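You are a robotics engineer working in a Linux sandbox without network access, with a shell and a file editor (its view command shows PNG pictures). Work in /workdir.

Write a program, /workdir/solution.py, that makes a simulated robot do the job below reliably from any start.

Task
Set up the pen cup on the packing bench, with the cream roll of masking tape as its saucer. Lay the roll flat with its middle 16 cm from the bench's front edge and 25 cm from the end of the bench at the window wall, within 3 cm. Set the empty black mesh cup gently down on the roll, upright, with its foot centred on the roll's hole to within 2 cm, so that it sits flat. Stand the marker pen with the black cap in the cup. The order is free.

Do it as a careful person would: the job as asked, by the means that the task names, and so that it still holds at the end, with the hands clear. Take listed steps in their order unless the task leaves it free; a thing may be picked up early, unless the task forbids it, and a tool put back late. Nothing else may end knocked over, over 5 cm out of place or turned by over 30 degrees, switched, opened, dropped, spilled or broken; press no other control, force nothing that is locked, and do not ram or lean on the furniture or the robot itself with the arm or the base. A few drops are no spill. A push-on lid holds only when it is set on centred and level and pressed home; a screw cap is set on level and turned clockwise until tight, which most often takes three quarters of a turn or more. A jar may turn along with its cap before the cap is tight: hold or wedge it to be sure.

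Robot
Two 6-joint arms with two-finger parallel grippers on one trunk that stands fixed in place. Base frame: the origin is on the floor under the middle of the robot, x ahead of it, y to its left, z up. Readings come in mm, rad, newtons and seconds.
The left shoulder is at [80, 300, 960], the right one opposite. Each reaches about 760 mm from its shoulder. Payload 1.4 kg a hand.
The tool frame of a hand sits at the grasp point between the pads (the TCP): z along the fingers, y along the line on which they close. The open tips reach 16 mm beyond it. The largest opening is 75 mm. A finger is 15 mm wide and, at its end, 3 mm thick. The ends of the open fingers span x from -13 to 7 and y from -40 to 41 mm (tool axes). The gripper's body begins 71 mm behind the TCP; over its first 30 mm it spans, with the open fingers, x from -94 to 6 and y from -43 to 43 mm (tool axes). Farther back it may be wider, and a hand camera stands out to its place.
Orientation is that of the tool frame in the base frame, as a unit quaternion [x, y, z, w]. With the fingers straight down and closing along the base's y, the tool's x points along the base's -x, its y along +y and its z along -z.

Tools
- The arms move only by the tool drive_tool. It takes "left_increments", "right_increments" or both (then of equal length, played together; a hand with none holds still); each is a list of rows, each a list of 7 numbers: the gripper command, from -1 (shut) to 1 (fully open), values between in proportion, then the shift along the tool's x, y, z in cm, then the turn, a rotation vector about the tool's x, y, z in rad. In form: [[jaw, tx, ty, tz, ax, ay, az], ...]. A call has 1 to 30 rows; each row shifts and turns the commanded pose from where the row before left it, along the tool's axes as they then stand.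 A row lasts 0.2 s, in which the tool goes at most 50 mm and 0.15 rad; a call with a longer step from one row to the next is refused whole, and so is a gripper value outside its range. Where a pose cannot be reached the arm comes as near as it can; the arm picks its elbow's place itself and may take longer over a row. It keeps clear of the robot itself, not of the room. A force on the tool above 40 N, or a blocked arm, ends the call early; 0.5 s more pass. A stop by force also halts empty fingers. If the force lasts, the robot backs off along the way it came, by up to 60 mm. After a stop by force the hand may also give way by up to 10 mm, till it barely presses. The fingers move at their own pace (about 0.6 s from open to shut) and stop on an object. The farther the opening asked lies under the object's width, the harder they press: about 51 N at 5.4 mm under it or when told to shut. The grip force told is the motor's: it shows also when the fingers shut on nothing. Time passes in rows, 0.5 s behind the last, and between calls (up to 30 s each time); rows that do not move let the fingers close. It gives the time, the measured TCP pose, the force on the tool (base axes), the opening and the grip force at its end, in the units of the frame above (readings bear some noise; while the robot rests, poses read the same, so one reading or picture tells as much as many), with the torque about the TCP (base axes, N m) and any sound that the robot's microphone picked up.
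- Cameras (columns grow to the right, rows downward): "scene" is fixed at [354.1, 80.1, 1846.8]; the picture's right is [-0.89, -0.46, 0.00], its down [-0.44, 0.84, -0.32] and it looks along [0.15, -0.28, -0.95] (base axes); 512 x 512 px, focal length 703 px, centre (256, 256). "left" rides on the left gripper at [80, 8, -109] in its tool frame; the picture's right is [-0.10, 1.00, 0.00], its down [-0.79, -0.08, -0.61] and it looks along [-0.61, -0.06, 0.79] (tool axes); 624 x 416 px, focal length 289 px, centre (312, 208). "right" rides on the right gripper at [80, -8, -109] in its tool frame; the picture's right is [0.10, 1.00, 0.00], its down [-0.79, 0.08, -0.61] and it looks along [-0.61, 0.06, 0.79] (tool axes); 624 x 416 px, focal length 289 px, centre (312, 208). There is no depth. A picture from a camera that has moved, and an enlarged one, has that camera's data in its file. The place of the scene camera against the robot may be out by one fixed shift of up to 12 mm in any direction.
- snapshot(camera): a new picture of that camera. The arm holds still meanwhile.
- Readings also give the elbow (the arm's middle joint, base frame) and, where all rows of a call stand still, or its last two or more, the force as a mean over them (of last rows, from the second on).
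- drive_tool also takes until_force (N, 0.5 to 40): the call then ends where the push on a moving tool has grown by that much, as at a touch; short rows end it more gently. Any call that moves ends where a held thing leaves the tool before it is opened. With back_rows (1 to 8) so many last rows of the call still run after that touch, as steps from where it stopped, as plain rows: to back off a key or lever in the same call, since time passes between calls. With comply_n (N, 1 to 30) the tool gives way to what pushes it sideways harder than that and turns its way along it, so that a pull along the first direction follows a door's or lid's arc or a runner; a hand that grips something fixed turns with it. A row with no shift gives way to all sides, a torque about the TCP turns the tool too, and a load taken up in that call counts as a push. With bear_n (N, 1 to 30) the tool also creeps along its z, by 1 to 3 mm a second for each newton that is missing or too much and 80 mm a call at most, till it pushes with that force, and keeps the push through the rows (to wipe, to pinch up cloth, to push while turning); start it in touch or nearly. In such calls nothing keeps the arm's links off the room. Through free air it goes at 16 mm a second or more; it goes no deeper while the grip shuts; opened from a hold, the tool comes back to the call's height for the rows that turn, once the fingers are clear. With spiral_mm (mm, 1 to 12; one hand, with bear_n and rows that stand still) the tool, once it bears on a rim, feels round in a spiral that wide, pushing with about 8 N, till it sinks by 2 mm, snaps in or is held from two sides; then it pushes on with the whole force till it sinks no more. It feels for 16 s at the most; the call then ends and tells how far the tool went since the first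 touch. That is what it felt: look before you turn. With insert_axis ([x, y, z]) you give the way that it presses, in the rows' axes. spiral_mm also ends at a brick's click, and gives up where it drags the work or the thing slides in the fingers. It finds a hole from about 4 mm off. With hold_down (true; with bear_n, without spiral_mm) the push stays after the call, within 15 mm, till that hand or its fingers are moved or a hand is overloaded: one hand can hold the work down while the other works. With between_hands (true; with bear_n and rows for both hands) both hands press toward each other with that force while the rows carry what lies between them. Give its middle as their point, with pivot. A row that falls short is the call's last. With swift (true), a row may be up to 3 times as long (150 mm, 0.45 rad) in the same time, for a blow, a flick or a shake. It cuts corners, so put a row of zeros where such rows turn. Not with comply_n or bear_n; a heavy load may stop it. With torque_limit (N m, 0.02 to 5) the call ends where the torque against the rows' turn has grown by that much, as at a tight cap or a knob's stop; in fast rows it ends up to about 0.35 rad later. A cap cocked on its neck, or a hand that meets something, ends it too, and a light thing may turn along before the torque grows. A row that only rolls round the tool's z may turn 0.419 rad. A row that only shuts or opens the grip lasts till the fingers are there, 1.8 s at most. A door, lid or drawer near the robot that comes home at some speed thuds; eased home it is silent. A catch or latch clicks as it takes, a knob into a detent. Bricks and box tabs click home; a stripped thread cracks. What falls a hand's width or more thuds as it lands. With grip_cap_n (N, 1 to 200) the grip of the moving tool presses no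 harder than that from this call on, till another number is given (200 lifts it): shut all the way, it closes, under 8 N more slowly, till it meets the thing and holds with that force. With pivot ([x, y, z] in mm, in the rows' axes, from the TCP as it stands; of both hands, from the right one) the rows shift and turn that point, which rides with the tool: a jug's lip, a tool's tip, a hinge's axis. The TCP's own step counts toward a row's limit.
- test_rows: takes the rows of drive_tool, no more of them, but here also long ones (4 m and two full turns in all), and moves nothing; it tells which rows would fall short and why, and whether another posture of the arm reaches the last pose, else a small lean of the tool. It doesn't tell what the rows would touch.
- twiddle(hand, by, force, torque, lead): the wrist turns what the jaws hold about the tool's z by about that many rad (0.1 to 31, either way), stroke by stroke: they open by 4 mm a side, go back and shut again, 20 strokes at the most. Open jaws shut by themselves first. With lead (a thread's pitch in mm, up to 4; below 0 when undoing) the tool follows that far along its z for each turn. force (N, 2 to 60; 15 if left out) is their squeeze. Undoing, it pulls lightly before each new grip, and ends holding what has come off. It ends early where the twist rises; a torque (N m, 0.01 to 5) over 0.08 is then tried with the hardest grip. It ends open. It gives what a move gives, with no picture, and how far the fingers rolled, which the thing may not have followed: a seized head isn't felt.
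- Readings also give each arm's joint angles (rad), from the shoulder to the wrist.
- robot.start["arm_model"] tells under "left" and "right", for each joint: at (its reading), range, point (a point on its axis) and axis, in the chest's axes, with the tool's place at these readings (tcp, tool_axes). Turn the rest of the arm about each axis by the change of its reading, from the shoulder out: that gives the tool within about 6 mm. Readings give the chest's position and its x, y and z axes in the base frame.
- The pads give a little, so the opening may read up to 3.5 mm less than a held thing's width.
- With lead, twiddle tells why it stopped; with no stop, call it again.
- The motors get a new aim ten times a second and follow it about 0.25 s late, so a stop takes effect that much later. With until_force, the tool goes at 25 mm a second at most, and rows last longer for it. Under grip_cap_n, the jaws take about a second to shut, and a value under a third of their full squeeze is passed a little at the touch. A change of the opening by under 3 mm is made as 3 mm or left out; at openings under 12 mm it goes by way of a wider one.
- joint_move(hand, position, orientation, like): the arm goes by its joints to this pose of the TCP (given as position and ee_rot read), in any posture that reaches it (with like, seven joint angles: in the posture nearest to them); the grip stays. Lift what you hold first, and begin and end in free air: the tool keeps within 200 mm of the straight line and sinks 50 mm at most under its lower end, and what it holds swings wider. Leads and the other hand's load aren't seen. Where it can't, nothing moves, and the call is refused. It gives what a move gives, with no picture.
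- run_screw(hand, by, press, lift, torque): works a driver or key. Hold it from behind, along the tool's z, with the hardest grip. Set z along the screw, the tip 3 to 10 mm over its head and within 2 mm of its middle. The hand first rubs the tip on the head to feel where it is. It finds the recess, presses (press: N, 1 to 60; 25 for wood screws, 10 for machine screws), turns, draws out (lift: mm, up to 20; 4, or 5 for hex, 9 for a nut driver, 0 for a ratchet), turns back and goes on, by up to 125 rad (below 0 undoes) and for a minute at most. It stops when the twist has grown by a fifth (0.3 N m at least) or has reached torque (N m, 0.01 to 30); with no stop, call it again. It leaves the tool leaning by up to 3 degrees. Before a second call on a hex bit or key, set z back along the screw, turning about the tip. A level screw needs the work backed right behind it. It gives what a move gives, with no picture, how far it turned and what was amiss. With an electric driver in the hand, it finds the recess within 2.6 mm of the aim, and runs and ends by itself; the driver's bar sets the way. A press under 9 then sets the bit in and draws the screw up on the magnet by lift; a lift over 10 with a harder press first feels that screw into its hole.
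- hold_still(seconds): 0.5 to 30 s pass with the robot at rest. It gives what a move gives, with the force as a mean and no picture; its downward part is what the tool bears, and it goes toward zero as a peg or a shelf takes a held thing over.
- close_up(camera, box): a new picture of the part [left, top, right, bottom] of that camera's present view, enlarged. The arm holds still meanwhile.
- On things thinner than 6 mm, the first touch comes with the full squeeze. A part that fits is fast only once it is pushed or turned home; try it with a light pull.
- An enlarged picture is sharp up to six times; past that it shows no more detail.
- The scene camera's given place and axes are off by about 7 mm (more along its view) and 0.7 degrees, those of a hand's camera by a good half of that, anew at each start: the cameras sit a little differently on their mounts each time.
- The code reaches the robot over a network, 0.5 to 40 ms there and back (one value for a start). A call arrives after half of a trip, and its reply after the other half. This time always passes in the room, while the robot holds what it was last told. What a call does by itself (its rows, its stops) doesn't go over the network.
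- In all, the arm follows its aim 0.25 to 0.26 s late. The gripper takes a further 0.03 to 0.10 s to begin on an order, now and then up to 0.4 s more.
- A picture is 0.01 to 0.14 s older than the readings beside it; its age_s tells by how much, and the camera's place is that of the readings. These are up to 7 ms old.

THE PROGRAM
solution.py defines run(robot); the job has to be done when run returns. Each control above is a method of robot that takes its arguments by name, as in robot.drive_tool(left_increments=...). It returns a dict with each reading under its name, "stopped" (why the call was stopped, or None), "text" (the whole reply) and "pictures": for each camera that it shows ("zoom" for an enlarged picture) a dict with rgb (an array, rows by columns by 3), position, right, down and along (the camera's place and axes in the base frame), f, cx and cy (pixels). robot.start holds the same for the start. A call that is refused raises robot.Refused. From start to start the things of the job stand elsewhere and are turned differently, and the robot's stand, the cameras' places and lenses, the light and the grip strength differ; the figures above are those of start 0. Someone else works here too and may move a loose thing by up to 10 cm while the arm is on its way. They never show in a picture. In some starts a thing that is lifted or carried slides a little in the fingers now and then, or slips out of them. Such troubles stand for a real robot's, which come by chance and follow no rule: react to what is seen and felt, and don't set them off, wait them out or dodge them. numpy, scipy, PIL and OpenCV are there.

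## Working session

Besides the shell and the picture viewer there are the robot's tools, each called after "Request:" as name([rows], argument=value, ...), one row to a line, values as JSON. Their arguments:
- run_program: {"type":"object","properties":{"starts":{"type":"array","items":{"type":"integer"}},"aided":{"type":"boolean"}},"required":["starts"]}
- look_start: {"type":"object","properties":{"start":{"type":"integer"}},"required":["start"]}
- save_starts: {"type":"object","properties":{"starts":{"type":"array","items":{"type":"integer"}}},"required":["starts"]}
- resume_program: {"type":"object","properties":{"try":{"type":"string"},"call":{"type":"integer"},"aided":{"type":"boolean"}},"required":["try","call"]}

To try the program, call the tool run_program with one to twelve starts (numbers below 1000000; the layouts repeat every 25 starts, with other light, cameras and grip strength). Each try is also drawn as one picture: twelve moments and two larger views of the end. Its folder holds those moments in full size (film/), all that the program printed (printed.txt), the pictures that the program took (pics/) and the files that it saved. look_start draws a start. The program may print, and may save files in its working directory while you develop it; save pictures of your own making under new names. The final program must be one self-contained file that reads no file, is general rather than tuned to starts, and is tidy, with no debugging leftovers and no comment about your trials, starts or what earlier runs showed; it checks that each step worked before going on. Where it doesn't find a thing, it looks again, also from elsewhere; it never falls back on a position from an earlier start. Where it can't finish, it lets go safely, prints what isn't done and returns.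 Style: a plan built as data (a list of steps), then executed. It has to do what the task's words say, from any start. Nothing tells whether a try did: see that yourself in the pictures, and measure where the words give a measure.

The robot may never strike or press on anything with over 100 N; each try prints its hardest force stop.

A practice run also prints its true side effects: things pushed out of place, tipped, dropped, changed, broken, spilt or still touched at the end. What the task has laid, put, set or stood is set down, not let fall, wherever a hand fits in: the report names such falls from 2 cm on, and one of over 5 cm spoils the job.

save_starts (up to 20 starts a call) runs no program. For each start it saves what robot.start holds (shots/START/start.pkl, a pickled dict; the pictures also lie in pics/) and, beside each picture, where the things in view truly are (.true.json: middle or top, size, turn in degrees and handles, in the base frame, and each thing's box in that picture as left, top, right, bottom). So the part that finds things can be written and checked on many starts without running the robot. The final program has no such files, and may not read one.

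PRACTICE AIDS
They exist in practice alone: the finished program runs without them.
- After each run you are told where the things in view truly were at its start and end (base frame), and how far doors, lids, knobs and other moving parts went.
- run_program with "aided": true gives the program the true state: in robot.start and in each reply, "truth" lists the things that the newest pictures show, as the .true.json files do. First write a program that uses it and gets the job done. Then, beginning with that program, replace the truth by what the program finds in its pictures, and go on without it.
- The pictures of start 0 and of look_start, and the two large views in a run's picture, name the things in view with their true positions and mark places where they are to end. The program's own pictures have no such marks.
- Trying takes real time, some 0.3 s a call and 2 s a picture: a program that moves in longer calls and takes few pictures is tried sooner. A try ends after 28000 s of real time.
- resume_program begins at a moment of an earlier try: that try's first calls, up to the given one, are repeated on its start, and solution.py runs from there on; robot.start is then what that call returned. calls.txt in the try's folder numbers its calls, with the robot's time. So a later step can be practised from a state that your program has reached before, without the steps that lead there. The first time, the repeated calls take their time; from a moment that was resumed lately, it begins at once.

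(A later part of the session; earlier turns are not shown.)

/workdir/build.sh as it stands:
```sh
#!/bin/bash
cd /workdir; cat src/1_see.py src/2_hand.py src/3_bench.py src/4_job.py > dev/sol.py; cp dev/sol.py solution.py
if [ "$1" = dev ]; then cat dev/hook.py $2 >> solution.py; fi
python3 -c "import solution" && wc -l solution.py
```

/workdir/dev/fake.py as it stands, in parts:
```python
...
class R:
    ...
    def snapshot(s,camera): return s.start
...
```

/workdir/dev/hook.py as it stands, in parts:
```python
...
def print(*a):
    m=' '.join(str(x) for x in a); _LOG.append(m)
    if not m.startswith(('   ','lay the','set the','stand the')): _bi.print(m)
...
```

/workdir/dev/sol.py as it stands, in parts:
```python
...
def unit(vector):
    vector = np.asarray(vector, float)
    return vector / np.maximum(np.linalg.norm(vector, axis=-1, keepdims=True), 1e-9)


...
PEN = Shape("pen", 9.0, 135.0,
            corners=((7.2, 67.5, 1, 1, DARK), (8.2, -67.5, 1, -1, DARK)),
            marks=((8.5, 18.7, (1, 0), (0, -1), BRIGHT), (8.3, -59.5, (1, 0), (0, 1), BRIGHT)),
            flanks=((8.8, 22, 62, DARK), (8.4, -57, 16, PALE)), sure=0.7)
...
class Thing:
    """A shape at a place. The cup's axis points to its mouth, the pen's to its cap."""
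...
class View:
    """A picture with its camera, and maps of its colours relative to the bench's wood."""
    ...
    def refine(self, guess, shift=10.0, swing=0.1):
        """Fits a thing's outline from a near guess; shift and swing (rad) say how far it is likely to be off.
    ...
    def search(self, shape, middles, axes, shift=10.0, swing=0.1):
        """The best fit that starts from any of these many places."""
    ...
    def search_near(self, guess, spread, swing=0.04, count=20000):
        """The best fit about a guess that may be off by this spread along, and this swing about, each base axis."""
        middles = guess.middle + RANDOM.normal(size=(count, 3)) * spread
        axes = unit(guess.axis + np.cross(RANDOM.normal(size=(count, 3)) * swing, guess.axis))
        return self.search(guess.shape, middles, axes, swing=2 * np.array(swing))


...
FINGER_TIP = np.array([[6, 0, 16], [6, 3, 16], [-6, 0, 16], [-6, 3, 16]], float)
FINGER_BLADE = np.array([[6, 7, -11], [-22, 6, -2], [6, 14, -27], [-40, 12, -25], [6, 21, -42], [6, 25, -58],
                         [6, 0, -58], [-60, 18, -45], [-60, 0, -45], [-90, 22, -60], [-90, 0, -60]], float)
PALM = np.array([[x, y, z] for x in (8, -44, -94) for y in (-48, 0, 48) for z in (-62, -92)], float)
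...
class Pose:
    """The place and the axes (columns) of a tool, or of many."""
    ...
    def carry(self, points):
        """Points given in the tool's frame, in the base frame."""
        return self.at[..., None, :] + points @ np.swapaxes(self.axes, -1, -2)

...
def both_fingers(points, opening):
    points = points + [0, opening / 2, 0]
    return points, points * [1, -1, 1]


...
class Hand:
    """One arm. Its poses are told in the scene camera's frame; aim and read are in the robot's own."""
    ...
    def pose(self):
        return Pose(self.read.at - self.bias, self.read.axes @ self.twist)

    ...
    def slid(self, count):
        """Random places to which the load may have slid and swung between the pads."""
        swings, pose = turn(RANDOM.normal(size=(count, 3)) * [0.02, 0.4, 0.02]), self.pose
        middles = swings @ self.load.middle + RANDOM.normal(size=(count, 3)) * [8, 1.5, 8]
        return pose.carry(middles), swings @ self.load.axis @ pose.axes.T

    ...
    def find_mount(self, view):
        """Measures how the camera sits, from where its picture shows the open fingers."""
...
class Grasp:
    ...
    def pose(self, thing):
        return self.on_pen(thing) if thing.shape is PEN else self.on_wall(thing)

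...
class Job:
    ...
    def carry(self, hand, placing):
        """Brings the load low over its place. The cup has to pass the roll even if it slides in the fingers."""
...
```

```bash
cd /workdir && grep -n "" runs/046_start161/log.txt | cut -c1-220 | sed -n '/stand the pen/,$p' | head -40; cat dev/pl.py; python3 dev/pl.py 046 161 105 150
```

```text
95:stand the pen in the cup
96:   [95 t98] choose: right tilt 10 turn 0 side 1
97:   [95 t98] choose: right tilt 10 turn 0 side 1
98:      v35 refine cup d[-0.5  0.4 -0. ] q0.80 s1.00
99:      v35 refine pen d[-0.  -1.3  0. ] q0.80 s0.32
100:      v35 search pen [500.1  -4.9 859.1] [-0.34, -0.94, -0.0] q0.29 s1.00
101:      v35 refine roll d[ 0.6 -0.6  0. ] q0.74 s0.58
102:   [99 t106] recheck: saw roll pen cup
103:      v34 search pen [394.  -87.3 847.8] [-0.14, 0.99, 0.0] q1.00 s0.72
104:   [99 t106] match: right pen d[  5.9   2.4 -11.2] 1.4deg bias [ 1.2 15.  -0.3] twist [ 1.1  2.7 -2.2] mounts 5
105:   [99 t106] choose: right tilt 10 turn 0 side 1
106:      v36 search pen [388.5 -94.2 857.7] [-0.16, 0.99, -0.0] q1.00 s0.75
107:   [102 t109] match: right pen d[ 0.3 -4.5 -1.3] 0.1deg bias [ 1.5 10.6 -1.6] twist [ 1.1  2.7 -2.1] mounts 5
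108:   [106 t113] sink: miss [ 1.   0.3 -0.2] [-0.1 -0.1 -0. ] lag [2.2 0.5 4.8] F 2.7
109:      v37 search pen [387.1 -90.7 859.2] [-0.17, 0.99, -0.0] q1.00 s0.71
110:   [107 t113] match: right pen d[-1.  -1.   0.2] 0.1deg bias [ 0.6  9.6 -1.3] twist [ 1.   2.7 -2. ] mounts 5
111:   [111 t116] sink: miss [-0.1  0.2 -0.1] [-0.1  0.1  0.2] lag [1.2 0.2 4.5] F 2.4
112:   [112 t118] set_jaw: 0 -> 15.6
113:      v38 search pen [385.7 -91.6 886.7] [-0.17, 0.98, 0.05] q1.00 s0.51
114:      v38 refine pen d[ 1.4 -0.2  1.1] q1.00 s0.51
115:   [115 t121] check_load: [46.3  1.  17.9] [0.988, -0.005, 0.157] tilt 88.9 err [-1.1 -1.5  2. ] open 15.6 TRUE roll[504, -49, 862]t0 cup[514, -48, 924]t0 pen[385, -83, 883]t1
116:      v39 refine cup d[-0.5  0.4 -0. ] q0.77 s1.00
117:   [116 t121] recheck: saw cup
118:      v40 search pen [ 425.2 -103.9  965.2] [-0.4, -0.12, -0.91] q1.00 s0.49
119:      v40 refine pen d[-0.9 -1.9 -0.7] q0.98 s0.49
120:   [118 t126] check_load: [47.8 -0.4 16.9] [0.988, -0.005, 0.152] tilt 153.5 err [-2.   1.4 11.9] open 15.6 TRUE roll[504, -49, 862]t0 cup[514, -48, 924]t0 pen[424, -99, 954]t63
121:      v41 search cup [512.8 -55.9 934.7] [-0.0, 0.01, 1.0] q0.82 s0.65
122:   [119 t126] match: right cup d[-2.6 -1.1 10.7] 0.4deg bias [-2.2  9.   9.6] twist [ 0.8  2.6 -1.7] mounts 5
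123:   [141 t152] sink: miss [0.3 0.9 4.8] [ 0.3 -0.6  0. ] lag [-1.6  1.3  6.6] F 1.4
124:   release marker pen fell [6. 3. 0.]
125:      v44 search cup [519.5 -57.1 906.5] [-0.0, -0.0, 1.0] q0.82 s1.00
126:      v45 search cup [516.1 -55.5 919.7] [-0.0, 0.01, 1.0] q0.67 s1.00
127:      v45 search cup [516.5 -55.4 918.8] [0.0, 0.0, 1.0] q0.71 s1.00
128:      v44 search cup [519.7 -57.2 905.4] [-0.0, -0.0, 1.0] q0.81 s1.00
129:      v46 search cup [516.4 -55.6 919. ] [-0.0, 0.01, 1.0] q0.69 s1.00
130:      v46 search cup [516.4 -55.4 919.1] [0.0, 0.0, 1.0] q0.69 s1.00
131:      v44 search cup [ 385.5 -167.4  889.8] [-1.0, -0.0, 0.0] q0.29 s1.00
132:      v44 search cup [ 902.2 -197.9  911.3] [0.84, 0.01, 0.55] q0.45 s1.00
133:      v47 search cup [ 898.7 -197.5  917.6] [0.84, 0.0, 0.54] q0.28 s1.00
134:      v47 search cup [ 896.8 -200.7  896.1] [1.0, -0.07, -0.0] q0.04 s1.00
"""pl.py RUN START from to : plays"""
import sys,glob,pickle,numpy as np
sys.path.insert(0,'/workdir/dev'); import sol
np.set_printoptions(precision=1,suppress=True,linewidth=220)
d=glob.glob(f'/workdir/runs/{int(sys.argv[1]):03d}_start{sys.argv[2]}')[0]
P=pickle.load(open(d+'/plays.pkl','rb'))
for p in P:
    if int(sys.argv[3])<=p['n']<=int(sys.argv[4]):
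        h=sol.Hand.__new__(sol.Hand); h.base=np.array([60,300 if p['hand']=='left' else -300,960.])
        print(p['n'],p['hand'][0],p['rows'],'read',p['read'],'lag',p['read']-p['aim'],'z',p['readR'][:,2].round(2).tolist(),'sl %.0f'%h.joint_slack(sol.Pose(p['aim'],p['aimR'])),'q',np.round(p['q'],2).tolist(),'op',p['open'],'Fz',p['force'][2],p['truth'].get('pen'))
105 r 1 read [ 398.4 -128.2  879.9] lag [1.8 0.1 4.4] z [-0.0, 0.13, -0.99] sl 31 q [0.3, 0.4, 0.0, 1.78, 0.93, 1.45, 1.75] op 35.7 Fz 0.8 ([387.0, -82.0, 859.0], 0)
106 r 1 read [ 398.8 -127.8  878. ] lag [2.2 0.5 4.8] z [-0.0, 0.13, -0.99] sl 31 q [0.3, 0.4, 0.0, 1.78, 0.92, 1.45, 1.75] op 35.7 Fz 2.7 ([387.0, -82.0, 859.0], 0)
108 r 1 read [ 397.1 -128.7  873.8] lag [1.5 0.2 3.9] z [-0.0, 0.13, -0.99] sl 31 q [0.3, 0.4, 0.0, 1.8, 0.91, 1.45, 1.75] op 35.7 Fz 1.0 ([387.0, -82.0, 859.0], 0)
109 r 1 read [ 396.8 -128.9  871.8] lag [1.3 0.1 3.9] z [-0.01, 0.13, -0.99] sl 32 q [0.3, 0.41, 0.0, 1.8, 0.9, 1.45, 1.74] op 35.7 Fz 0.8 ([387.0, -82.0, 859.0], 0)
110 r 1 read [ 396.3 -128.9  870.4] lag [0.8 0.1 4.5] z [-0.01, 0.13, -0.99] sl 32 q [0.3, 0.41, 0.0, 1.81, 0.9, 1.45, 1.74] op 35.7 Fz 1.4 ([387.0, -82.0, 859.0], 0)
111 r 1 read [ 396.7 -128.8  868.4] lag [1.2 0.2 4.5] z [-0.01, 0.13, -0.99] sl 32 q [0.3, 0.41, 0.0, 1.81, 0.89, 1.45, 1.74] op 35.7 Fz 2.4 ([387.0, -82.0, 859.0], 0)
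112 r 2 read [ 397.2 -128.5  868.3] lag [1.7 0.5 4.4] z [-0.0, 0.13, -0.99] sl 32 q [0.3, 0.41, 0.0, 1.81, 0.89, 1.45, 1.74] op 15.6 Fz 1.7 ([388.0, -81.0, 859.0], 1)
113 r 7 read [ 387.9 -131.7  881.2] lag [-4.  -0.9 -6.7] z [-0.03, 0.12, -0.99] sl 32 q [0.3, 0.38, 0.0, 1.79, 0.96, 1.44, 1.74] op 15.6 Fz -1.9 ([379.0, -84.0, 871.0], 0)
114 r 5 read [ 393.6 -130.2  893.1] lag [-4.  -0.9 -5.9] z [-0.01, 0.13, -0.99] sl 32 q [0.3, 0.37, 0.0, 1.77, 0.98, 1.44, 1.74] op 15.6 Fz -1.8 ([385.0, -83.0, 883.0], 1)
117 r 22 read [ 438.1  -92.2 1013.3] lag [-0.2  1.3 -3.2] z [0.74, 0.42, -0.53] sl 67 q [0.48, -0.06, 0.0, 2.06, 0.14, 1.53, 0.11] op 15.6 Fz 0.5 ([424.0, -99.0, 954.0], 63)
120 r 10 read [ 438.4  -93.1 1125.9] lag [ 0.1  0.4 -7.4] z [0.84, 0.45, -0.3] sl 53 q [0.49, -0.21, 0.0, 1.93, 0.16, 1.56, 0.1] op 15.6 Fz -2.8 ([438.0, -95.0, 1063.0], 77)
122 r 9 read [ 522.1  -48.3 1139.5] lag [-3.  -0.7  1.9] z [0.85, 0.46, -0.28] sl 90 q [0.49, 0.14, 0.0, 1.56, 0.15, 1.56, 0.1] op 15.6 Fz -3.3 ([524.0, -50.0, 1076.0], 79)
123 r 1 read [ 524.8  -46.7 1130.7] lag [-3.4 -0.3  2.4] z [0.84, 0.45, -0.3] sl 92 q [0.49, 0.16, 0.0, 1.56, 0.16, 1.56, 0.11] op 15.6 Fz -5.8 ([525.0, -49.0, 1068.0], 77)
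125 r 5 read [ 526.7  -47.  1122. ] lag [-1.6 -0.4  5.7] z [0.84, 0.45, -0.3] sl 92 q [0.48, 0.16, 0.0, 1.58, 0.13, 1.56, 0.11] op 15.6 Fz 1.4 ([526.0, -48.0, 1059.0], 77)
126 r 5 read [ 526.1  -46.9 1105.7] lag [-1.5 -0.2  1.4] z [0.84, 0.45, -0.31] sl 92 q [0.49, 0.16, 0.0, 1.64, 0.08, 1.56, 0.11] op 15.6 Fz 2.3 ([525.0, -49.0, 1042.0], 77)
127 r 5 read [ 525.7  -48.1 1091.6] lag [-1.4 -1.3 -0.7] z [0.84, 0.45, -0.31] sl 91 q [0.48, 0.16, 0.0, 1.7, 0.03, 1.56, 0.11] op 15.6 Fz 1.7 ([524.0, -49.0, 1028.0], 77)
128 r 5 read [ 525.   -46.1 1079. ] lag [-1.8  0.2 -1.3] z [0.84, 0.45, -0.3] sl 91 q [0.49, 0.16, 0.0, 1.76, -0.04, 1.57, 0.11] op 15.6 Fz 1.2 ([525.0, -49.0, 1015.0], 77)
129 r 5 read [ 525.1  -46.7 1072.4] lag [-1.8  0.1  4.1] z [0.84, 0.45, -0.29] sl 92 q [0.49, 0.16, 0.0, 1.79, -0.09, 1.56, 0.11] op 15.6 Fz 1.2 ([526.0, -48.0, 1009.0], 78)
130 r 5 read [ 525.3  -47.  1061.8] lag [-1.7  0.   5.5] z [0.84, 0.45, -0.29] sl 93 q [0.49, 0.17, 0.0, 1.83, -0.13, 1.56, 0.11] op 15.6 Fz 1.1 ([526.0, -48.0, 999.0], 78)
131 r 5 read [ 525.1  -46.9 1051.2] lag [-1.8  0.2  6.9] z [0.84, 0.46, -0.29] sl 94 q [0.49, 0.18, 0.0, 1.86, -0.18, 1.56, 0.11] op 15.6 Fz 1.1 ([525.0, -48.0, 988.0], 78)
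132 r 5 read [ 525.3  -46.7 1037.3] lag [-1.6  0.5  5. ] z [0.84, 0.46, -0.3] sl 95 q [0.48, 0.19, 0.0, 1.89, -0.22, 1.56, 0.11] op 15.6 Fz 2.4 ([525.0, -48.0, 974.0], 77)
133 r 5 read [ 524.3  -47.1 1026.3] lag [-2.6  0.4  6. ] z [0.84, 0.46, -0.3] sl 97 q [0.49, 0.2, 0.0, 1.93, -0.25, 1.56, 0.11] op 15.6 Fz 2.2 ([524.0, -48.0, 963.0], 77)
134 r 2 read [ 525.   -47.1 1019.8] lag [-2.3  0.4  5.9] z [0.84, 0.46, -0.3] sl 98 q [0.48, 0.21, 0.0, 1.94, -0.28, 1.56, 0.11] op 15.6 Fz 1.6 ([524.0, -48.0, 957.0], 77)
135 r 1 read [ 525.7  -47.2 1017.3] lag [-1.7  0.3  5.9] z [0.84, 0.46, -0.3] sl 98 q [0.48, 0.22, 0.0, 1.94, -0.29, 1.56, 0.11] op 15.6 Fz 1.1 ([525.0, -48.0, 954.0], 77)
136 r 1 read [ 525.   -47.2 1015. ] lag [-2.1  0.3  5.6] z [0.84, 0.46, -0.3] sl 98 q [0.48, 0.22, 0.0, 1.95, -0.3, 1.56, 0.11] op 15.6 Fz 1.9 ([524.0, -48.0, 952.0], 77)
137 r 1 read [ 524.9  -47.3 1012.2] lag [-2.2  0.2  4.8] z [0.84, 0.46, -0.3] sl 98 q [0.48, 0.22, 0.0, 1.96, -0.31, 1.56, 0.11] op 15.6 Fz 1.6 ([524.0, -48.0, 949.0], 77)
138 r 1 read [ 524.9  -47.2 1009.7] lag [-2.2  0.3  4.3] z [0.84, 0.46, -0.3] sl 97 q [0.48, 0.22, 0.0, 1.97, -0.32, 1.56, 0.11] op 15.6 Fz 2.4 ([524.0, -48.0, 947.0], 77)
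139 r 1 read [ 525.6  -46.9 1009.4] lag [-1.5  0.6  6. ] z [0.84, 0.46, -0.29] sl 97 q [0.48, 0.23, 0.0, 1.97, -0.33, 1.56, 0.11] op 15.6 Fz 2.6 ([525.0, -48.0, 946.0], 78)
140 r 1 read [ 525.5  -46.  1009.2] lag [-1.6  1.5  7.8] z [0.84, 0.45, -0.29] sl 96 q [0.49, 0.23, 0.0, 1.98, -0.34, 1.57, 0.11] op 15.6 Fz 2.6 ([526.0, -48.0, 946.0], 78)
141 r 1 read [ 525.5  -46.2 1009.5] lag [-1.6  1.3  6.6] z [0.84, 0.46, -0.29] sl 97 q [0.49, 0.23, 0.0, 1.98, -0.34, 1.57, 0.11] op 15.6 Fz 1.4 ([526.0, -48.0, 946.0], 78)
142 r 2 read [ 525.6  -46.7 1008.9] lag [-1.5  0.8  6. ] z [0.84, 0.46, -0.29] sl 97 q [0.49, 0.23, 0.0, 1.98, -0.34, 1.56, 0.11] op 45.6 Fz 0.9 ([532.0, -45.0, 946.0], 73)
143 r 8 read [ 516.1  -51.8 1026. ] lag [-0.3  1.  -8.9] z [0.84, 0.45, -0.31] sl 91 q [0.49, 0.17, 0.0, 1.95, -0.23, 1.56, 0.11] op 45.6 Fz -3.6 ([532.0, -45.0, 946.0], 73)
144 r 5 read [ 514.9  -52.4 1040.5] lag [-0.2  0.6 -9.3] z [0.84, 0.45, -0.3] sl 88 q [0.49, 0.15, 0.0, 1.94, -0.21, 1.56, 0.11] op 45.6 Fz -2.1 ([532.0, -45.0, 946.0], 73)
145 r 9 read [ 464.3  -78.4 1060.4] lag [3.  1.2 0.6] z [0.85, 0.46, -0.27] sl 65 q [0.49, -0.09, 0.0, 2.12, -0.18, 1.56, 0.11] op 45.6 Fz 1.0 ([532.0, -45.0, 946.0], 73)
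146 r 2 read [ 459.1  -80.2 1049.7] lag [ 1.  -0.1 -0.2] z [0.84, 0.46, -0.3] sl 65 q [0.49, -0.1, 0.0, 2.15, -0.18, 1.57, 0.11] op 45.6 Fz 1.4 ([532.0, -45.0, 946.0], 73)
147 r 11 read [ 309.7 -288.7 1005.2] lag [-0.1  1.3  0.2] z [0.48, 0.02, -0.88] sl 37 q [0.04, -0.37, 0.0, 2.06, 0.96, 1.57, 0.0] op 45.6 Fz 1.0 ([532.0, -45.0, 946.0], 73)
```

```bash
cd /workdir && cat > solution.py <<'EOF'
def run(robot):
    s=robot.start
    print(s.get('t'),s['right_position'],s['right_wrist_force'],s.get('right_joint angles'))
    r=robot.snapshot(camera='scene')
    for t in r.get('truth',[]):
        if t['name'] in('pen pot','marker pen'): print(t['name'],t['centre'],t['tilt'],t['yaw'])
EOF
cp solution.py dev/peek.py
```

```text
(no output)
```

Request:
resume_program(try="042_start161", call=115, aided=true)

```text
start 161: the program ran to its end; ended at 124 s after 1 calls; force stops 0; side effects: black marker is still touched; picture: runs/047_start161/film.png
truly, at the start (base frame, mm): masking tape middle [499.0, -211.0, 862.0], turned 12.0 degrees; pen pot middle [684.0, -85.0, 899.0], turned 152.0 degrees; marker pen middle [387.0, -82.0, 859.0], turned 99.0 degrees; pick-up card middle [480.0, 130.0, 850.0], turned -86.0 degrees; rubber stamp middle [640.0, 150.0, 889.0], turned -82.0 degrees; parcel scale middle [755.0, 400.0, 1060.0], turned -90.0 degrees; top drawer middle [561.0, 30.0, 641.0], slid to 0.0 (shut 0.0, open 328.0); tape dispenser middle [800.0, -180.0, 886.0], turned 0.0 degrees; ink pad middle [804.0, 130.0, 857.0], turned -90.0 degrees
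truly, at the end (base frame, mm): masking tape middle [505.0, -50.0, 862.0], turned 28.0 degrees; pen pot middle [516.0, -47.0, 924.0], turned 156.0 degrees; marker pen middle [547.0, -32.0, 1068.0], turned 51.0 degrees; pick-up card middle [480.0, 130.0, 850.0], turned -86.0 degrees; rubber stamp middle [640.0, 150.0, 889.0], turned -82.0 degrees; tape dispenser middle [800.0, -180.0, 886.0], turned 0.0 degrees; ink pad middle [804.0, 130.0, 857.0], turned -90.0 degrees
truly, parts that move: top drawer slides from 0 (shut) to 328 (open) mm: 0 at the start, 0 to 0 on the way, 0 at the end; second drawer slides from 0 (shut) to 328 (open) mm: 0 at the start, 0 to 0 on the way, 0 at the end
124.1 [529.9, -40.8, 1140.8] [-4.1, -3.4, -4.2] [0.483, 0.257, 0.0, 1.321, 0.391, 1.525, 0.093]
pen pot [516.0, -47.0, 924.0] 0 156.0
marker pen [547.0, -32.0, 1068.0] 98 51.0
```

Request:
resume_program(try="042_start161", call=117, aided=true)

```text
start 161: the program ran to its end; ended at 126 s after 1 calls; force stops 0; side effects: black marker is still touched; picture: runs/048_start161/film.png
truly, at the start (base frame, mm): masking tape middle [499.0, -211.0, 862.0], turned 12.0 degrees; pen pot middle [684.0, -85.0, 899.0], turned 152.0 degrees; marker pen middle [387.0, -82.0, 859.0], turned 99.0 degrees; pick-up card middle [480.0, 130.0, 850.0], turned -86.0 degrees; rubber stamp middle [640.0, 150.0, 889.0], turned -82.0 degrees; parcel scale middle [755.0, 400.0, 1060.0], turned -90.0 degrees; top drawer middle [561.0, 30.0, 641.0], slid to 0.0 (shut 0.0, open 328.0); tape dispenser middle [800.0, -180.0, 886.0], turned 0.0 degrees; ink pad middle [804.0, 130.0, 857.0], turned -90.0 degrees
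truly, at the end (base frame, mm): masking tape middle [505.0, -50.0, 862.0], turned 28.0 degrees; pen pot middle [516.0, -47.0, 924.0], turned 156.0 degrees; marker pen middle [547.0, -32.0, 1053.0], turned 53.0 degrees; parcel scale tare button middle [556.0, 340.0, 914.0], slid to -0.0 (shut 0.0, open 2.0); pick-up card middle [480.0, 130.0, 850.0], turned -86.0 degrees; rubber stamp middle [640.0, 150.0, 889.0], turned -82.0 degrees; tape dispenser middle [800.0, -180.0, 886.0], turned 0.0 degrees; ink pad middle [804.0, 130.0, 857.0], turned -90.0 degrees
truly, parts that move: top drawer slides from 0 (shut) to 328 (open) mm: 0 at the start, 0 to 0 on the way, 0 at the end; parcel scale tare button slides from 0 (shut) to 2 (open) mm: -0 at the start, -0 to -0 on the way, -0 at the end
125.6 [530.9, -40.4, 1126.3] [4.6, 1.2, 3.0] [0.483, 0.255, 0.0, 1.374, 0.351, 1.525, 0.093]
pen pot [516.0, -47.0, 924.0] 0 156.0
marker pen [547.0, -32.0, 1053.0] 97 53.0
```

Request:
resume_program(try="042_start161", call=118, aided=true)

```text
start 161: the program ran to its end; ended at 127 s after 1 calls; force stops 0; side effects: black marker is still touched; picture: runs/049_start161/film.png
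truly, at the start (base frame, mm): masking tape middle [499.0, -211.0, 862.0], turned 12.0 degrees; pen pot middle [684.0, -85.0, 899.0], turned 152.0 degrees; marker pen middle [387.0, -82.0, 859.0], turned 99.0 degrees; pick-up card middle [480.0, 130.0, 850.0], turned -86.0 degrees; rubber stamp middle [640.0, 150.0, 889.0], turned -82.0 degrees; parcel scale middle [755.0, 400.0, 1060.0], turned -90.0 degrees; top drawer middle [561.0, 30.0, 641.0], slid to 0.0 (shut 0.0, open 328.0); tape dispenser middle [800.0, -180.0, 886.0], turned 0.0 degrees; ink pad middle [804.0, 130.0, 857.0], turned -90.0 degrees
truly, at the end (base frame, mm): masking tape middle [505.0, -50.0, 862.0], turned 28.0 degrees; pen pot middle [517.0, -47.0, 924.0], turned 156.0 degrees; marker pen middle [549.0, -30.0, 1041.0], turned 54.0 degrees; pick-up card middle [480.0, 130.0, 850.0], turned -86.0 degrees; rubber stamp middle [640.0, 150.0, 889.0], turned -82.0 degrees; parcel scale tare button middle [556.0, 340.0, 914.0], slid to -0.0 (shut 0.0, open 2.0); tape dispenser middle [800.0, -180.0, 886.0], turned 0.0 degrees; ink pad middle [804.0, 130.0, 857.0], turned -90.0 degrees; ink pad lid middle [877.0, 130.0, 865.0], turned to 170.0 degrees (shut 0.0, open 170.0)
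truly, parts that move: top drawer slides from 0 (shut) to 328 (open) mm: 0 at the start, 0 to 0 on the way, 0 at the end; parcel scale tare button slides from 0 (shut) to 2 (open) mm: -0 at the start, -0 to -0 on the way, -0 at the end; ink pad lid turns from 0 (shut) to 170 (open) degrees: 170 at the start, 170 to 170 on the way, 170 at the end
127.1 [533.4, -40.2, 1114.0] [4.5, 1.6, 2.4] [0.48, 0.251, 0.0, 1.433, 0.288, 1.522, 0.096]
pen pot [517.0, -47.0, 924.0] 1 156.0
marker pen [549.0, -30.0, 1041.0] 97 54.0
```

```bash
cd /workdir && ls runs/046_start161/pics | grep right.png | tr '\n' ' '; python3 - <<'EOF'
from PIL import Image
import glob
d='runs/042_start161/pics/'
a=[d+k+'.png' for k in ['122_right','125_right','132_right','277_right','280_right']]
g=sorted(glob.glob('runs/046_start161/pics/*_right.png'))[-5:]
print(g)
W=Image.new('RGB',(360*5,416*2))
for i,k in enumerate(a+g):
    im=Image.open(k).convert('RGB').crop((132,0,492,416)); W.paste(im,(360*(i%5),416*(i//5)))
W.save('view/a.png')
EOF
cat runs/042_start161/pics/125_right.json; sed -n 140,390p src/1_see.py
```

```text
000_right.png 015_right.png 019_right.png 025_right.png 034_right.png 038_right.png 066_right.png 070_right.png 073_right.png 080_right.png 086_right.png 114_right.png 118_right.png 124_right.png 133_right.png 136_right.png 137_right.png 140_right.png 143_right.png ['runs/046_start161/pics/133_right.png', 'runs/046_start161/pics/136_right.png', 'runs/046_start161/pics/137_right.png', 'runs/046_start161/pics/140_right.png', 'runs/046_start161/pics/143_right.png']
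{"position": [325.1, -161.1, 1001.2], "right": [-0.511, 0.8596, -0.007], "down": [-0.092, -0.0465, 0.9947], "along": [0.8547, 0.509, 0.1029], "f": 289.2, "cx": 312.0, "cy": 208.0, "age_s": 0.022}        ring = turn(np.outer(np.arange(12) * np.pi / 6, self.axis)) @ first * self.shape.radius
        return np.concatenate([self.along(k * self.shape.length) + ring for k in (-0.5, 0, 0.5)])


def half_height(shape, axis):
    upright = np.minimum(np.abs(axis[..., 2]), 1)
    return upright * shape.length / 2 + np.sqrt(1 - upright ** 2) * shape.radius


def eye_frames(middle, axis, eye):
    """For things at these places, the rows (towards the eye, sideways, axis)."""
    out = eye - middle
    first = unit(out - np.sum(out * axis, -1, keepdims=True) * axis)
    return np.stack([first, np.cross(axis, first), axis], -2)


def outline(thing, eye):
    """The edge points that show, in the thing's eye frame, with their tangents, inward directions and cues."""
    shape = thing.shape
    far, _, high = eye_frames(thing.middle, thing.axis, eye) @ (eye - thing.middle)
    parts = []

    def circle(radius, height, inward, cue, shows):
        angle = np.linspace(-np.pi, np.pi, int(np.clip(1.2 * radius, 16, 64)), endpoint=False) + 0.04
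        out = np.c_[np.cos(angle), np.sin(angle), 0 * angle]
        out = out[shows(far * out[:, 0] - radius, high - height)]
        parts.append((radius * out + height * UP, np.cross(UP, out), inward[0] * out + inward[1] * UP,
                      np.full(len(out), cue)))

    for radius, height, wall, face, cue in shape.corners:
        circle(radius, height, (-wall, -face), cue, lambda a, b: (wall * a > 0) != (face * b > 0))
    for radius, height, normal, inward, cue in shape.marks:
        circle(radius, height, inward, cue, lambda a, b: normal[0] * a + normal[1] * b > 0.15 * np.hypot(a, b))
    for radius, low, top, cue in shape.flanks:
        if far > 1.5 * radius:
            heights = np.linspace(low, top, max(3, int((top - low) / 5)))[:, None]
            ones = np.ones_like(heights)
            for sign in (1, -1):
                out = np.array([radius / far, sign * np.sqrt(1 - (radius / far) ** 2), 0.0])
                parts.append((radius * out + heights * UP, ones * UP, -ones * out, np.full(len(heights), cue)))
    points, tangents, inward, cues = (np.concatenate(column) for column in zip(*parts))
    keep = np.ones(len(points), bool)
    rays = points - 0.6 * inward - [far, 0, high]
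    nearest = -far * rays[:, 0] / np.sum(rays[:, :2] ** 2, 1)
    for inner, outer, low, top in shape.bands:
        ends = np.sort(np.outer(1 / (rays[:, 2] + 1e-9), [low - high, top - high]))
        shares = np.c_[ends, np.clip(nearest, *ends.T)]
        radii = np.hypot(far + shares * rays[:, :1], shares * rays[:, 1:2])
        keep &= (radii.min(1) > outer) | (radii.max(1) < inner)
    return points[keep], tangents[keep], inward[keep], cues[keep]


def disc(radius):
    return cv2.getStructuringElement(cv2.MORPH_ELLIPSE, (2 * round(radius) + 1,) * 2)


def robust_step(rows, offset, weight, prior, drift, scale):
    """A least-squares step that pays little heed to stray edges; prior and drift tie it to the first guess."""
    step = np.zeros(rows.shape[1])
    for width in (3 * scale, 2 * scale, scale, scale):
        w = weight / (1 + ((offset - rows @ step) / width) ** 2) ** 2
        step = np.linalg.solve(rows.T @ (rows * w[:, None]) + prior, rows.T @ (w * offset) - prior @ drift)
    return step


class View:
    """A picture with its camera, and maps of its colours relative to the bench's wood."""

    def __init__(self, picture, wood=None):
        self.eye = np.array(picture["position"], float)
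        self.axes = np.array([picture["right"], picture["down"], picture["along"]], float).T
        self.f = picture["f"]
        self.centre = np.array([picture["cx"], picture["cy"]]) - 0.5
        rgb = cv2.GaussianBlur(picture["rgb"].astype(np.float32), (0, 0), 0.6) + 8
        self.height, self.width = rgb.shape[:2]
        grey = rgb.mean(2)
        warm = np.log(rgb[..., 0] / rgb[..., 2])
        lit = grey > 0.7 * np.median(grey)
        woody = lit & (warm > max(0.2, np.percentile(warm[lit], 92) - 0.15))
        if wood is None or woody.mean() > 0.08:
            woody = woody if woody.any() else lit
            wood = np.median(warm[woody]), np.median(grey[woody])
        self.wood = wood
        self.warm = warm - wood[0]
        self.light = np.log(grey / wood[1])
        shade = np.sqrt(grey / wood[1])
        pale = np.clip(-self.warm / 0.4, -0.2, 1.3) * np.clip((self.light + 0.9) / 0.4, 0, 1)
        black = 0.6 * np.clip(-self.warm / 0.7, 0, 1) - shade / 0.4
        zoom = self.f / max(self.eye[2] - BENCH_TOP, 150)
        solid = cv2.morphologyEx(black, cv2.MORPH_OPEN, disc(0.6 * zoom))
        filled = cv2.morphologyEx(black, cv2.MORPH_CLOSE, disc(2.0 * zoom))
        self.cues = np.stack([solid, shade / 0.25, pale, filled]).astype(np.float32)
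        self.hidden = np.zeros((self.height, self.width), np.uint8)

    def copy(self):
        twin = copy.copy(self)
        twin.hidden = self.hidden.copy()
        return twin

    def project(self, points):
        local = (np.asarray(points, float) - self.eye) @ self.axes
        return local[..., :2] / np.maximum(local[..., 2:], 1.0) * self.f + self.centre

    def on_plane(self, pixels, height):
        rays = np.c_[(pixels - self.centre) / self.f, np.ones(len(pixels))] @ self.axes.T
        return self.eye + rays * ((height - self.eye[2]) / np.minimum(rays[:, 2:], -1e-3))

    def scale(self, point):
        """Pixels to the mm at this point."""
        return self.f / norm(point - self.eye)

    def index(self, pixels):
        x, y = np.moveaxis(np.round(pixels).astype(int), -1, 0)
        return np.clip(y, 0, self.height - 1), np.clip(x, 0, self.width - 1)

    def hide(self, points, margin=3):
        """Leaves what lies behind the convex hull of these points out of all fits."""
        hull = cv2.convexHull(np.clip(self.project(points), -4000, 4000).round().astype(np.int32))
        cv2.fillConvexPoly(self.hidden, hull, 1)
        cv2.polylines(self.hidden, [hull], True, 1, 2 * int(margin) + 1)

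    def shows(self, pixels):
        y, x = self.index(pixels)
        return (x > 2) & (x < self.width - 3) & (y > 2) & (y < self.height - 3) & (self.hidden[y, x] == 0)

    def stripes(self, thing):
        """The steps of light along a thing's near side, as far as that is in the picture, as a unit vector."""
        near = thing.shape.radius * eye_frames(thing.middle, thing.axis, self.eye)[0]
        pixels = self.project(thing.along(np.linspace(-0.49, 0.49, 130)[:, None] * thing.shape.length) + near)
        return unit(np.diff(cv2.GaussianBlur(self.cues[BRIGHT], (0, 0), 5)[self.index(pixels)]) * (pixels[1:, 1] > 0))

    def edge_frame(self, points, tangents, inward):
        """The pixels of edge points, and the edges' outward normals in the picture."""
        pixels = self.project(points)
        normals = unit(self.project(points + 0.1 * tangents) - pixels)[..., ::-1] * [1, -1]
        wrong = np.sum(normals * (self.project(points + 0.1 * inward) - pixels), -1, keepdims=True) > 0
        return pixels, np.where(wrong, -normals, normals)

    def nearest_edges(self, pixels, normals, cues, reach):
        """The offset along each normal to the likeliest step down of its cue, and that step's size."""
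        offsets = np.arange(-reach - 2, reach + 2.01, 0.5)
        profile = np.zeros((len(pixels), len(offsets)), np.float32)
        for aside in (-1.0, 0.0, 1.0):
            base = pixels + aside * normals[:, ::-1] * [1, -1]
            grid = (base[:, None] + offsets[None, :, None] * normals[:, None]).astype(np.float32)
            for cue in np.unique(cues):
                profile[cues == cue] += cv2.remap(self.cues[cue], grid[cues == cue], None, cv2.INTER_LINEAR,
                                                  borderMode=cv2.BORDER_REPLICATE) / 3
        step = (profile[:, :-6] + profile[:, 1:-5] - profile[:, 5:-1] - profile[:, 6:]) / 2
        before, here, after = step[:, :-2], step[:, 1:-1], step[:, 2:]
        offsets = offsets[4:-4]
        merit = np.where((here >= before) & (here > after), np.minimum(here, 1), 0) * np.exp(-(offsets / reach) ** 2)
        best = np.arange(len(pixels)), merit.argmax(1)
        bend = np.minimum(before[best] + after[best] - 2 * here[best], -1e-6)
        fine = np.clip(0.25 * (before[best] - after[best]) / bend, -0.25, 0.25)
        return offsets[best[1]] + fine, np.where(merit[best] > 0, here[best], 0)

    def pull(self, points, tangents, inward, cues, reach):
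        """Which edge points show; for these their offsets to the picture's edges, the weights of the offsets,
        and how a shift of each point moves it across its edge. None if too few show."""
        pixels, normals = self.edge_frame(points, tangents, inward)
        seen = self.shows(pixels)
        if seen.sum() < 12:
            return None
        pixels, normals = pixels[seen], normals[seen]
        offset, size = self.nearest_edges(pixels, normals, cues[seen], reach)
        depth = (points[seen] - self.eye) @ self.axes[:, 2]
        slope = np.c_[self.f * normals, -np.sum(normals * (pixels - self.centre), 1)] / depth[:, None] @ self.axes.T
        return seen, offset, np.clip((size - 0.1) / 0.15, 0, 1), slope

    def contrast(self, points, tangents, inward, cues, maps, gap):
        """For each set of edge points, how well the blurred cue maps fall across its edges."""
        pixels, normals = self.edge_frame(points, tangents, inward)
        inner, outer = (maps[(cues, *self.index(pixels + way * gap * normals))] for way in (-1, 1))
        return np.where(self.shows(pixels), np.clip(inner - outer, -0.3, 0.6), 0.1).mean(-1)

    def refine(self, guess, shift=10.0, swing=0.1):
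        """Fits a thing's outline from a near guess; shift and swing (rad) say how far it is likely to be off.
        Shadow and glare blur smooth flanks, so their width is left a little free."""
        thing = Thing(guess.shape, np.array(guess.middle, float), guess.axis)
        scale = self.scale(thing.middle)
        prior = np.diag(2.0 / np.r_[np.broadcast_to(shift, 3), np.broadcast_to(swing, 3), scale, scale] ** 2)
        drift = np.zeros(8)
        widest = int(np.clip(4 * scale, 4, 10))
        for reach in (widest, widest, 4, 3, 3, 3):
            points, tangents, inward, cues = outline(thing, self.eye)
            frame = eye_frames(thing.middle, thing.axis, self.eye)
            pulled = self.pull(thing.middle + points @ frame, tangents @ frame, inward @ frame, cues, reach)
            if pulled is None:
                return Thing(guess.shape, guess.middle, guess.axis)
            seen, offset, weight, slope = pulled
            flanks = tangents[seen, 2:] * (cues[seen, None] == [DARK, PALE])
            rows = np.c_[slope, np.cross(points[seen] @ frame, slope), flanks]
            step = robust_step(rows, offset, weight, prior, drift, max(1.0, reach / 3))
            thing.middle, thing.axis = thing.middle + step[:3], turn(step[3:6]) @ thing.axis
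            drift[:6] += step[:6]
        thing.share = seen.mean()
        matched = np.abs(offset - rows @ step) < np.clip(0.8 * scale, 1.25, 2.2)
        thing.quality = float(np.mean(weight * matched)) * min(1.0, thing.share / 0.4)
        return thing

    def search(self, shape, middles, axes, shift=10.0, swing=0.1):
        """The best fit that starts from any of these many places."""
        if shape is PEN:
            pixels = self.project(middles - 5 * axes)
            white = self.shows(pixels) & (self.cues[PALE][self.index(pixels)] > 0.4)
            if white.any():
                middles, axes = middles[white], axes[white]
        sample = Thing(shape, middles.mean(0), axes[0])
        model = outline(sample, self.eye)
        gap = max(1.5, 3.2 * self.scale(sample.middle))
        maps = np.stack([cv2.GaussianBlur(cue, (0, 0), gap / 2) for cue in self.cues])
        for size, keep in ((14, 6000), (48, 600), (len(model[0]), 600)):
            points, tangents, inward, cues = (column[np.linspace(0, len(column) - 1, size).astype(int)]
                                              for column in model)
            scores = []
            for k in range(0, len(middles), 4000):
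                frames = eye_frames(middles[k:k + 4000], axes[k:k + 4000], self.eye)
                scores.append(self.contrast(middles[k:k + 4000, None] + points @ frames, tangents @ frames,
                                            inward @ frames, cues, maps, gap))
            order = np.argsort(-np.concatenate(scores))[:keep]
            middles, axes = middles[order], axes[order]
        fits = []
        while len(middles) and len(fits) < 10:
            fits.append(self.refine(Thing(shape, middles[0], axes[0]), shift, swing))
            apart = np.linalg.norm(middles - middles[0], axis=1) + 40 * np.linalg.norm(axes - axes[0], axis=1) > 7
            middles, axes = middles[apart], axes[apart]
        best = max(fits, key=lambda fit: fit.quality * fit.share ** 0.3)
        return max(best, self.refine(best, shift, swing), key=lambda fit: fit.quality)

    def search_near(self, guess, spread, swing=0.04, count=20000):
        """The best fit about a guess that may be off by this spread along, and this swing about, each base axis."""
        middles = guess.middle + RANDOM.normal(size=(count, 3)) * spread
        axes = unit(guess.axis + np.cross(RANDOM.normal(size=(count, 3)) * swing, guess.axis))
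        return self.search(guess.shape, middles, axes, swing=2 * np.array(swing))


def strewn(shape, centre, reach, tilts, count, lift=(0.0, 0.0)):
    """Random places on the bench within reach of a centre, with the axis tilted within a range (degrees)."""
    tilt, yaw = np.radians(RANDOM.uniform(*tilts, count)), RANDOM.uniform(0, 2 * np.pi, count)
    axes = np.c_[np.sin(tilt) * np.cos(yaw), np.sin(tilt) * np.sin(yaw), np.cos(tilt)]
    heights = BENCH_TOP + half_height(shape, axes) + RANDOM.uniform(*lift, count)
    return np.c_[centre[:2] + RANDOM.uniform(-reach, reach, (count, 2)), heights], axes
```

View /workdir/view/a.png

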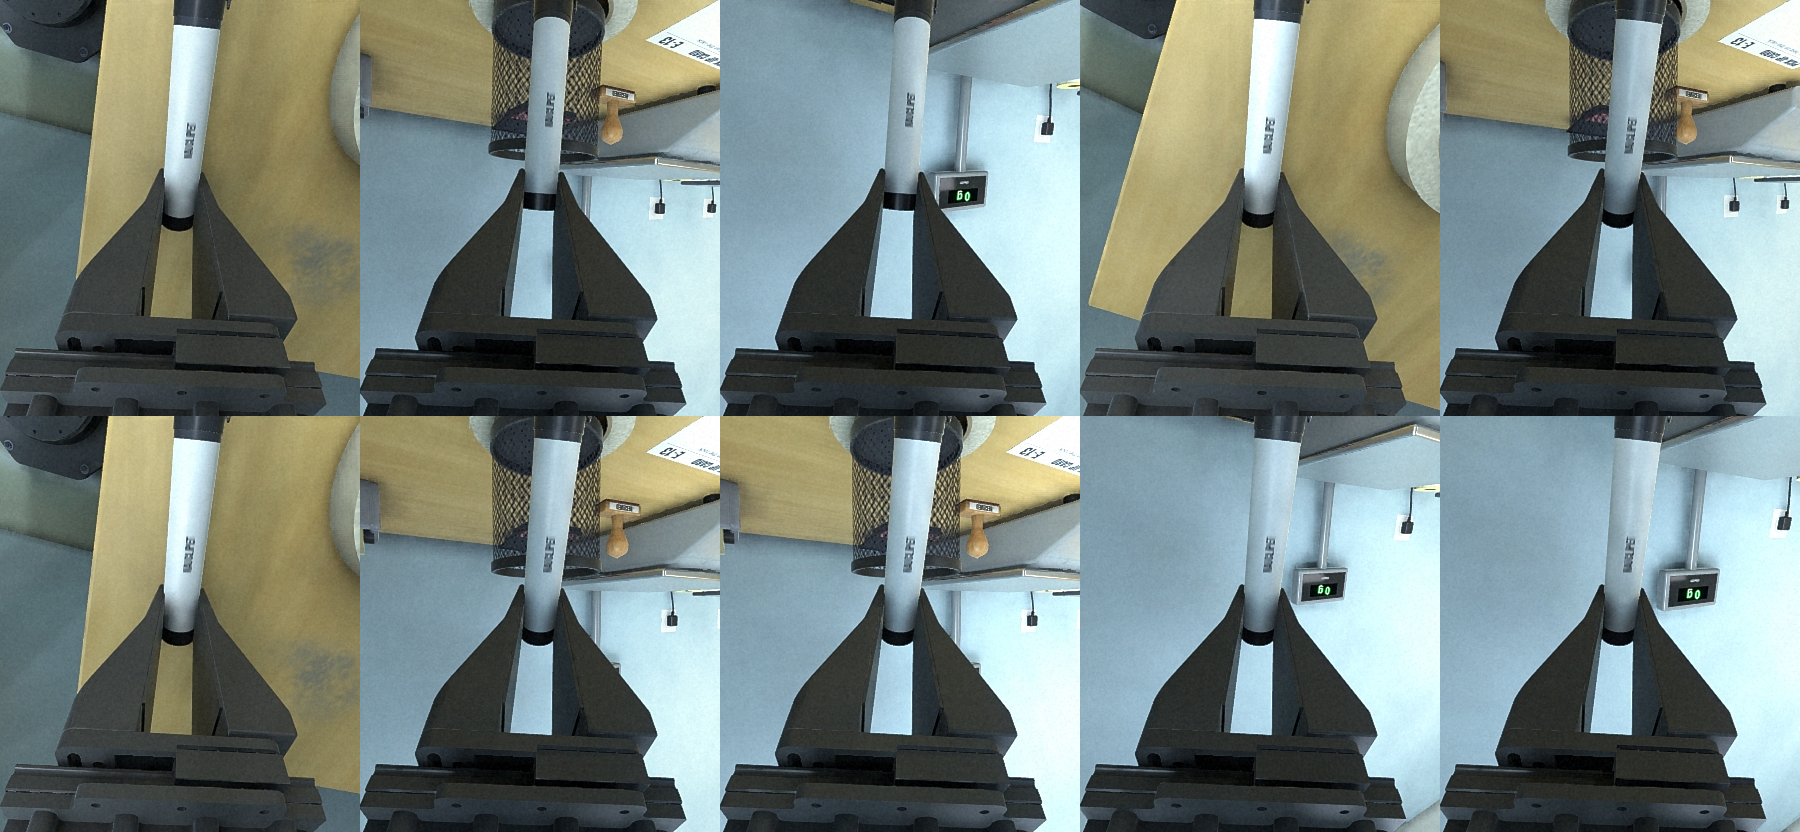

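```bash
cd /workdir && ./build.sh >/dev/null && cat > dev/heldfit.py <<'EOF'
"""Offline: held-pen fits in the tool's frame from saved pictures of a clean run."""
import sys,json,numpy as np,cv2
sys.path.insert(0,'/workdir/dev'); import sol
from sol import *
from PIL import Image
np.set_printoptions(precision=1,suppress=True,linewidth=200)
def load(path,name='right',wood=None,mount=np.zeros(3)):
    j=json.load(open(path+'.json')); j['rgb']=np.array(Image.open(path+'.png').convert('RGB'))
    s=1 if name=='right' else -1
    C=np.array([[0.10*s,1,0],[-0.79,0.08*s,-0.61],[-0.61,0.06*s,0.79]]).T
    u,_,vt=np.linalg.svd(C); C=u@vt
    v=View(j,wood); R=v.axes@C.T; pose=Pose(v.eye-R@[80,-8*s,-109],R)
    v.eye=v.eye-R@mount
    return v,pose
def hide(v,pose,opening=15.6):
    for f in both_fingers(np.r_[FINGER_TIP,FINGER_BLADE],opening): v.hide(pose.carry(f))
    v.hide(pose.carry(np.r_[PALM,[[6,-45,-52],[6,45,-52]]]))
def tool(t,pose):
    m=pose.axes.T@(t.middle-pose.at); a=pose.axes.T@t.axis
    sg=np.sign(a[0]); a2=a*sg
    return f"m {m} ang {np.degrees(np.arctan2(a2[2],a2[0])):.1f} z@0 {m[2]-m[0]*a2[2]/a2[0]:.1f} s {m[0]/a2[0]:.1f} q{t.quality:.2f} sh{t.share:.2f}"
if __name__=='__main__':
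    d='runs/042_start161/pics/'
    v0,p0=load(d+'113_right'); h=Hand.__new__(Hand); h.opening=35.7; h.read=p0; h.mounts=[]; h.find_mount(v0); mount=h.mounts[0]; print(mount)
    v,p=load(d+'122_right',wood=v0.wood,mount=mount); hide(v,p)
    g=Thing(PEN,p.at+p.axes@[46,1,18],p.axes@unit([0.988,0,0.157]))
    f=v.search_near(g,2.5,0.03,6000); print('122',tool(f,p))
    ld=Thing(PEN,p.axes.T@(f.middle-p.at),p.axes.T@f.axis)
    for n in ('125','126','129','132'):
        v,p=load(d+n+'_right',wood=v.wood,mount=mount); hide(v,p)
        h.load=ld; h.read=p; h.bias=np.zeros(3); h.twist=np.eye(3)
        for k in range(3):
            print(n,'near',tool(v.search_near(h.held,2.5,0.03,6000),p))
            print(n,'slid',tool(v.search(PEN,*h.slid(80000)),p))
        print(n,'kept',tool(v.refine(h.held,3.0,0.04),p))
EOF
python3 dev/heldfit.py
```

```text
[ 4.2 -0.1 -3.8]
122 m [45.5 -0.4 17.2] ang 6.6 z@0 11.9 s 45.8 q1.00 sh0.49
125 near m [58.5 -3.3 18.6] ang 8.3 z@0 10.1 s 59.3 q0.80 sh0.42
125 slid m [44.9 -0.5 44.8] ang 32.0 z@0 16.8 s 52.9 q0.97 sh0.58
125 near m [59.9 -1.  18.3] ang 10.1 z@0 7.6 s 60.9 q0.83 sh0.39
125 slid m [44.9 -0.5 44.9] ang 31.7 z@0 17.2 s 52.7 q0.96 sh0.58
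125 near m [46.4 -1.  35.6] ang 10.8 z@0 26.8 s 47.2 q0.70 sh0.54
125 slid m [44.9 -0.5 44.9] ang 31.8 z@0 17.1 s 52.8 q0.96 sh0.58
125 kept m [47.3 -0.8 17.7] ang 6.6 z@0 12.2 s 47.7 q0.48 sh0.50
126 near m [46.5 -1.  34.7] ang 9.3 z@0 27.1 s 47.1 q0.69 sh0.54
126 slid m [44.8 -0.5 44.9] ang 31.2 z@0 17.7 s 52.4 q0.97 sh0.58
126 near m [47.9 -0.4 25.9] ang 1.2 z@0 24.9 s 47.9 q0.69 sh0.54
126 slid m [44.8 -0.5 44.9] ang 31.4 z@0 17.6 s 52.5 q0.97 sh0.58
126 near m [57.2 -2.9 20.6] ang 8.5 z@0 12.1 s 57.9 q0.80 sh0.42
126 slid m [44.8 -0.5 45. ] ang 30.9 z@0 18.2 s 52.2 q0.97 sh0.57
126 kept m [47.3 -0.8 17.7] ang 6.6 z@0 12.2 s 47.6 q0.50 sh0.50
129 near m [47.3 -1.6 29.5] ang 4.8 z@0 25.6 s 47.7 q0.34 sh0.58
129 slid m [44.7 -0.4 45.1] ang 28.9 z@0 20.4 s 51.1 q0.53 sh0.58
129 near m [47.6 -0.9 29.1] ang 4.4 z@0 25.5 s 47.8 q0.33 sh0.56
129 slid m [44.7 -0.4 44.4] ang 23.8 z@0 24.7 s 48.9 q0.54 sh0.56
129 near m [47.3 -1.7 29.3] ang 4.5 z@0 25.6 s 47.7 q0.34 sh0.58
129 slid m [44.7 -0.4 45.1] ang 29.0 z@0 20.3 s 51.1 q0.53 sh0.58
129 kept m [47.9 -2.9 17.7] ang 6.9 z@0 11.9 s 48.2 q0.15 sh0.51
132 near m [47.4 -1.4 28.8] ang 3.8 z@0 25.7 s 47.8 q0.32 sh0.58
132 slid m [44.9  0.4 44.8] ang 32.8 z@0 15.9 s 53.5 q0.48 sh0.62
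132 near m [47.3 -1.4 29.2] ang 4.0 z@0 25.9 s 47.7 q0.32 sh0.58
132 slid m [44.7 -0.6 45. ] ang 26.9 z@0 22.3 s 50.1 q0.48 sh0.57
132 near m [47.8 -2.7 27.4] ang 2.9 z@0 25.0 s 47.9 q0.31 sh0.54
132 slid m [44.7 -0.5 44.9] ang 26.4 z@0 22.7 s 49.9 q0.50 sh0.56
132 kept m [47.4 -3.1 17.6] ang 6.9 z@0 11.9 s 47.7 q0.12 sh0.51
```

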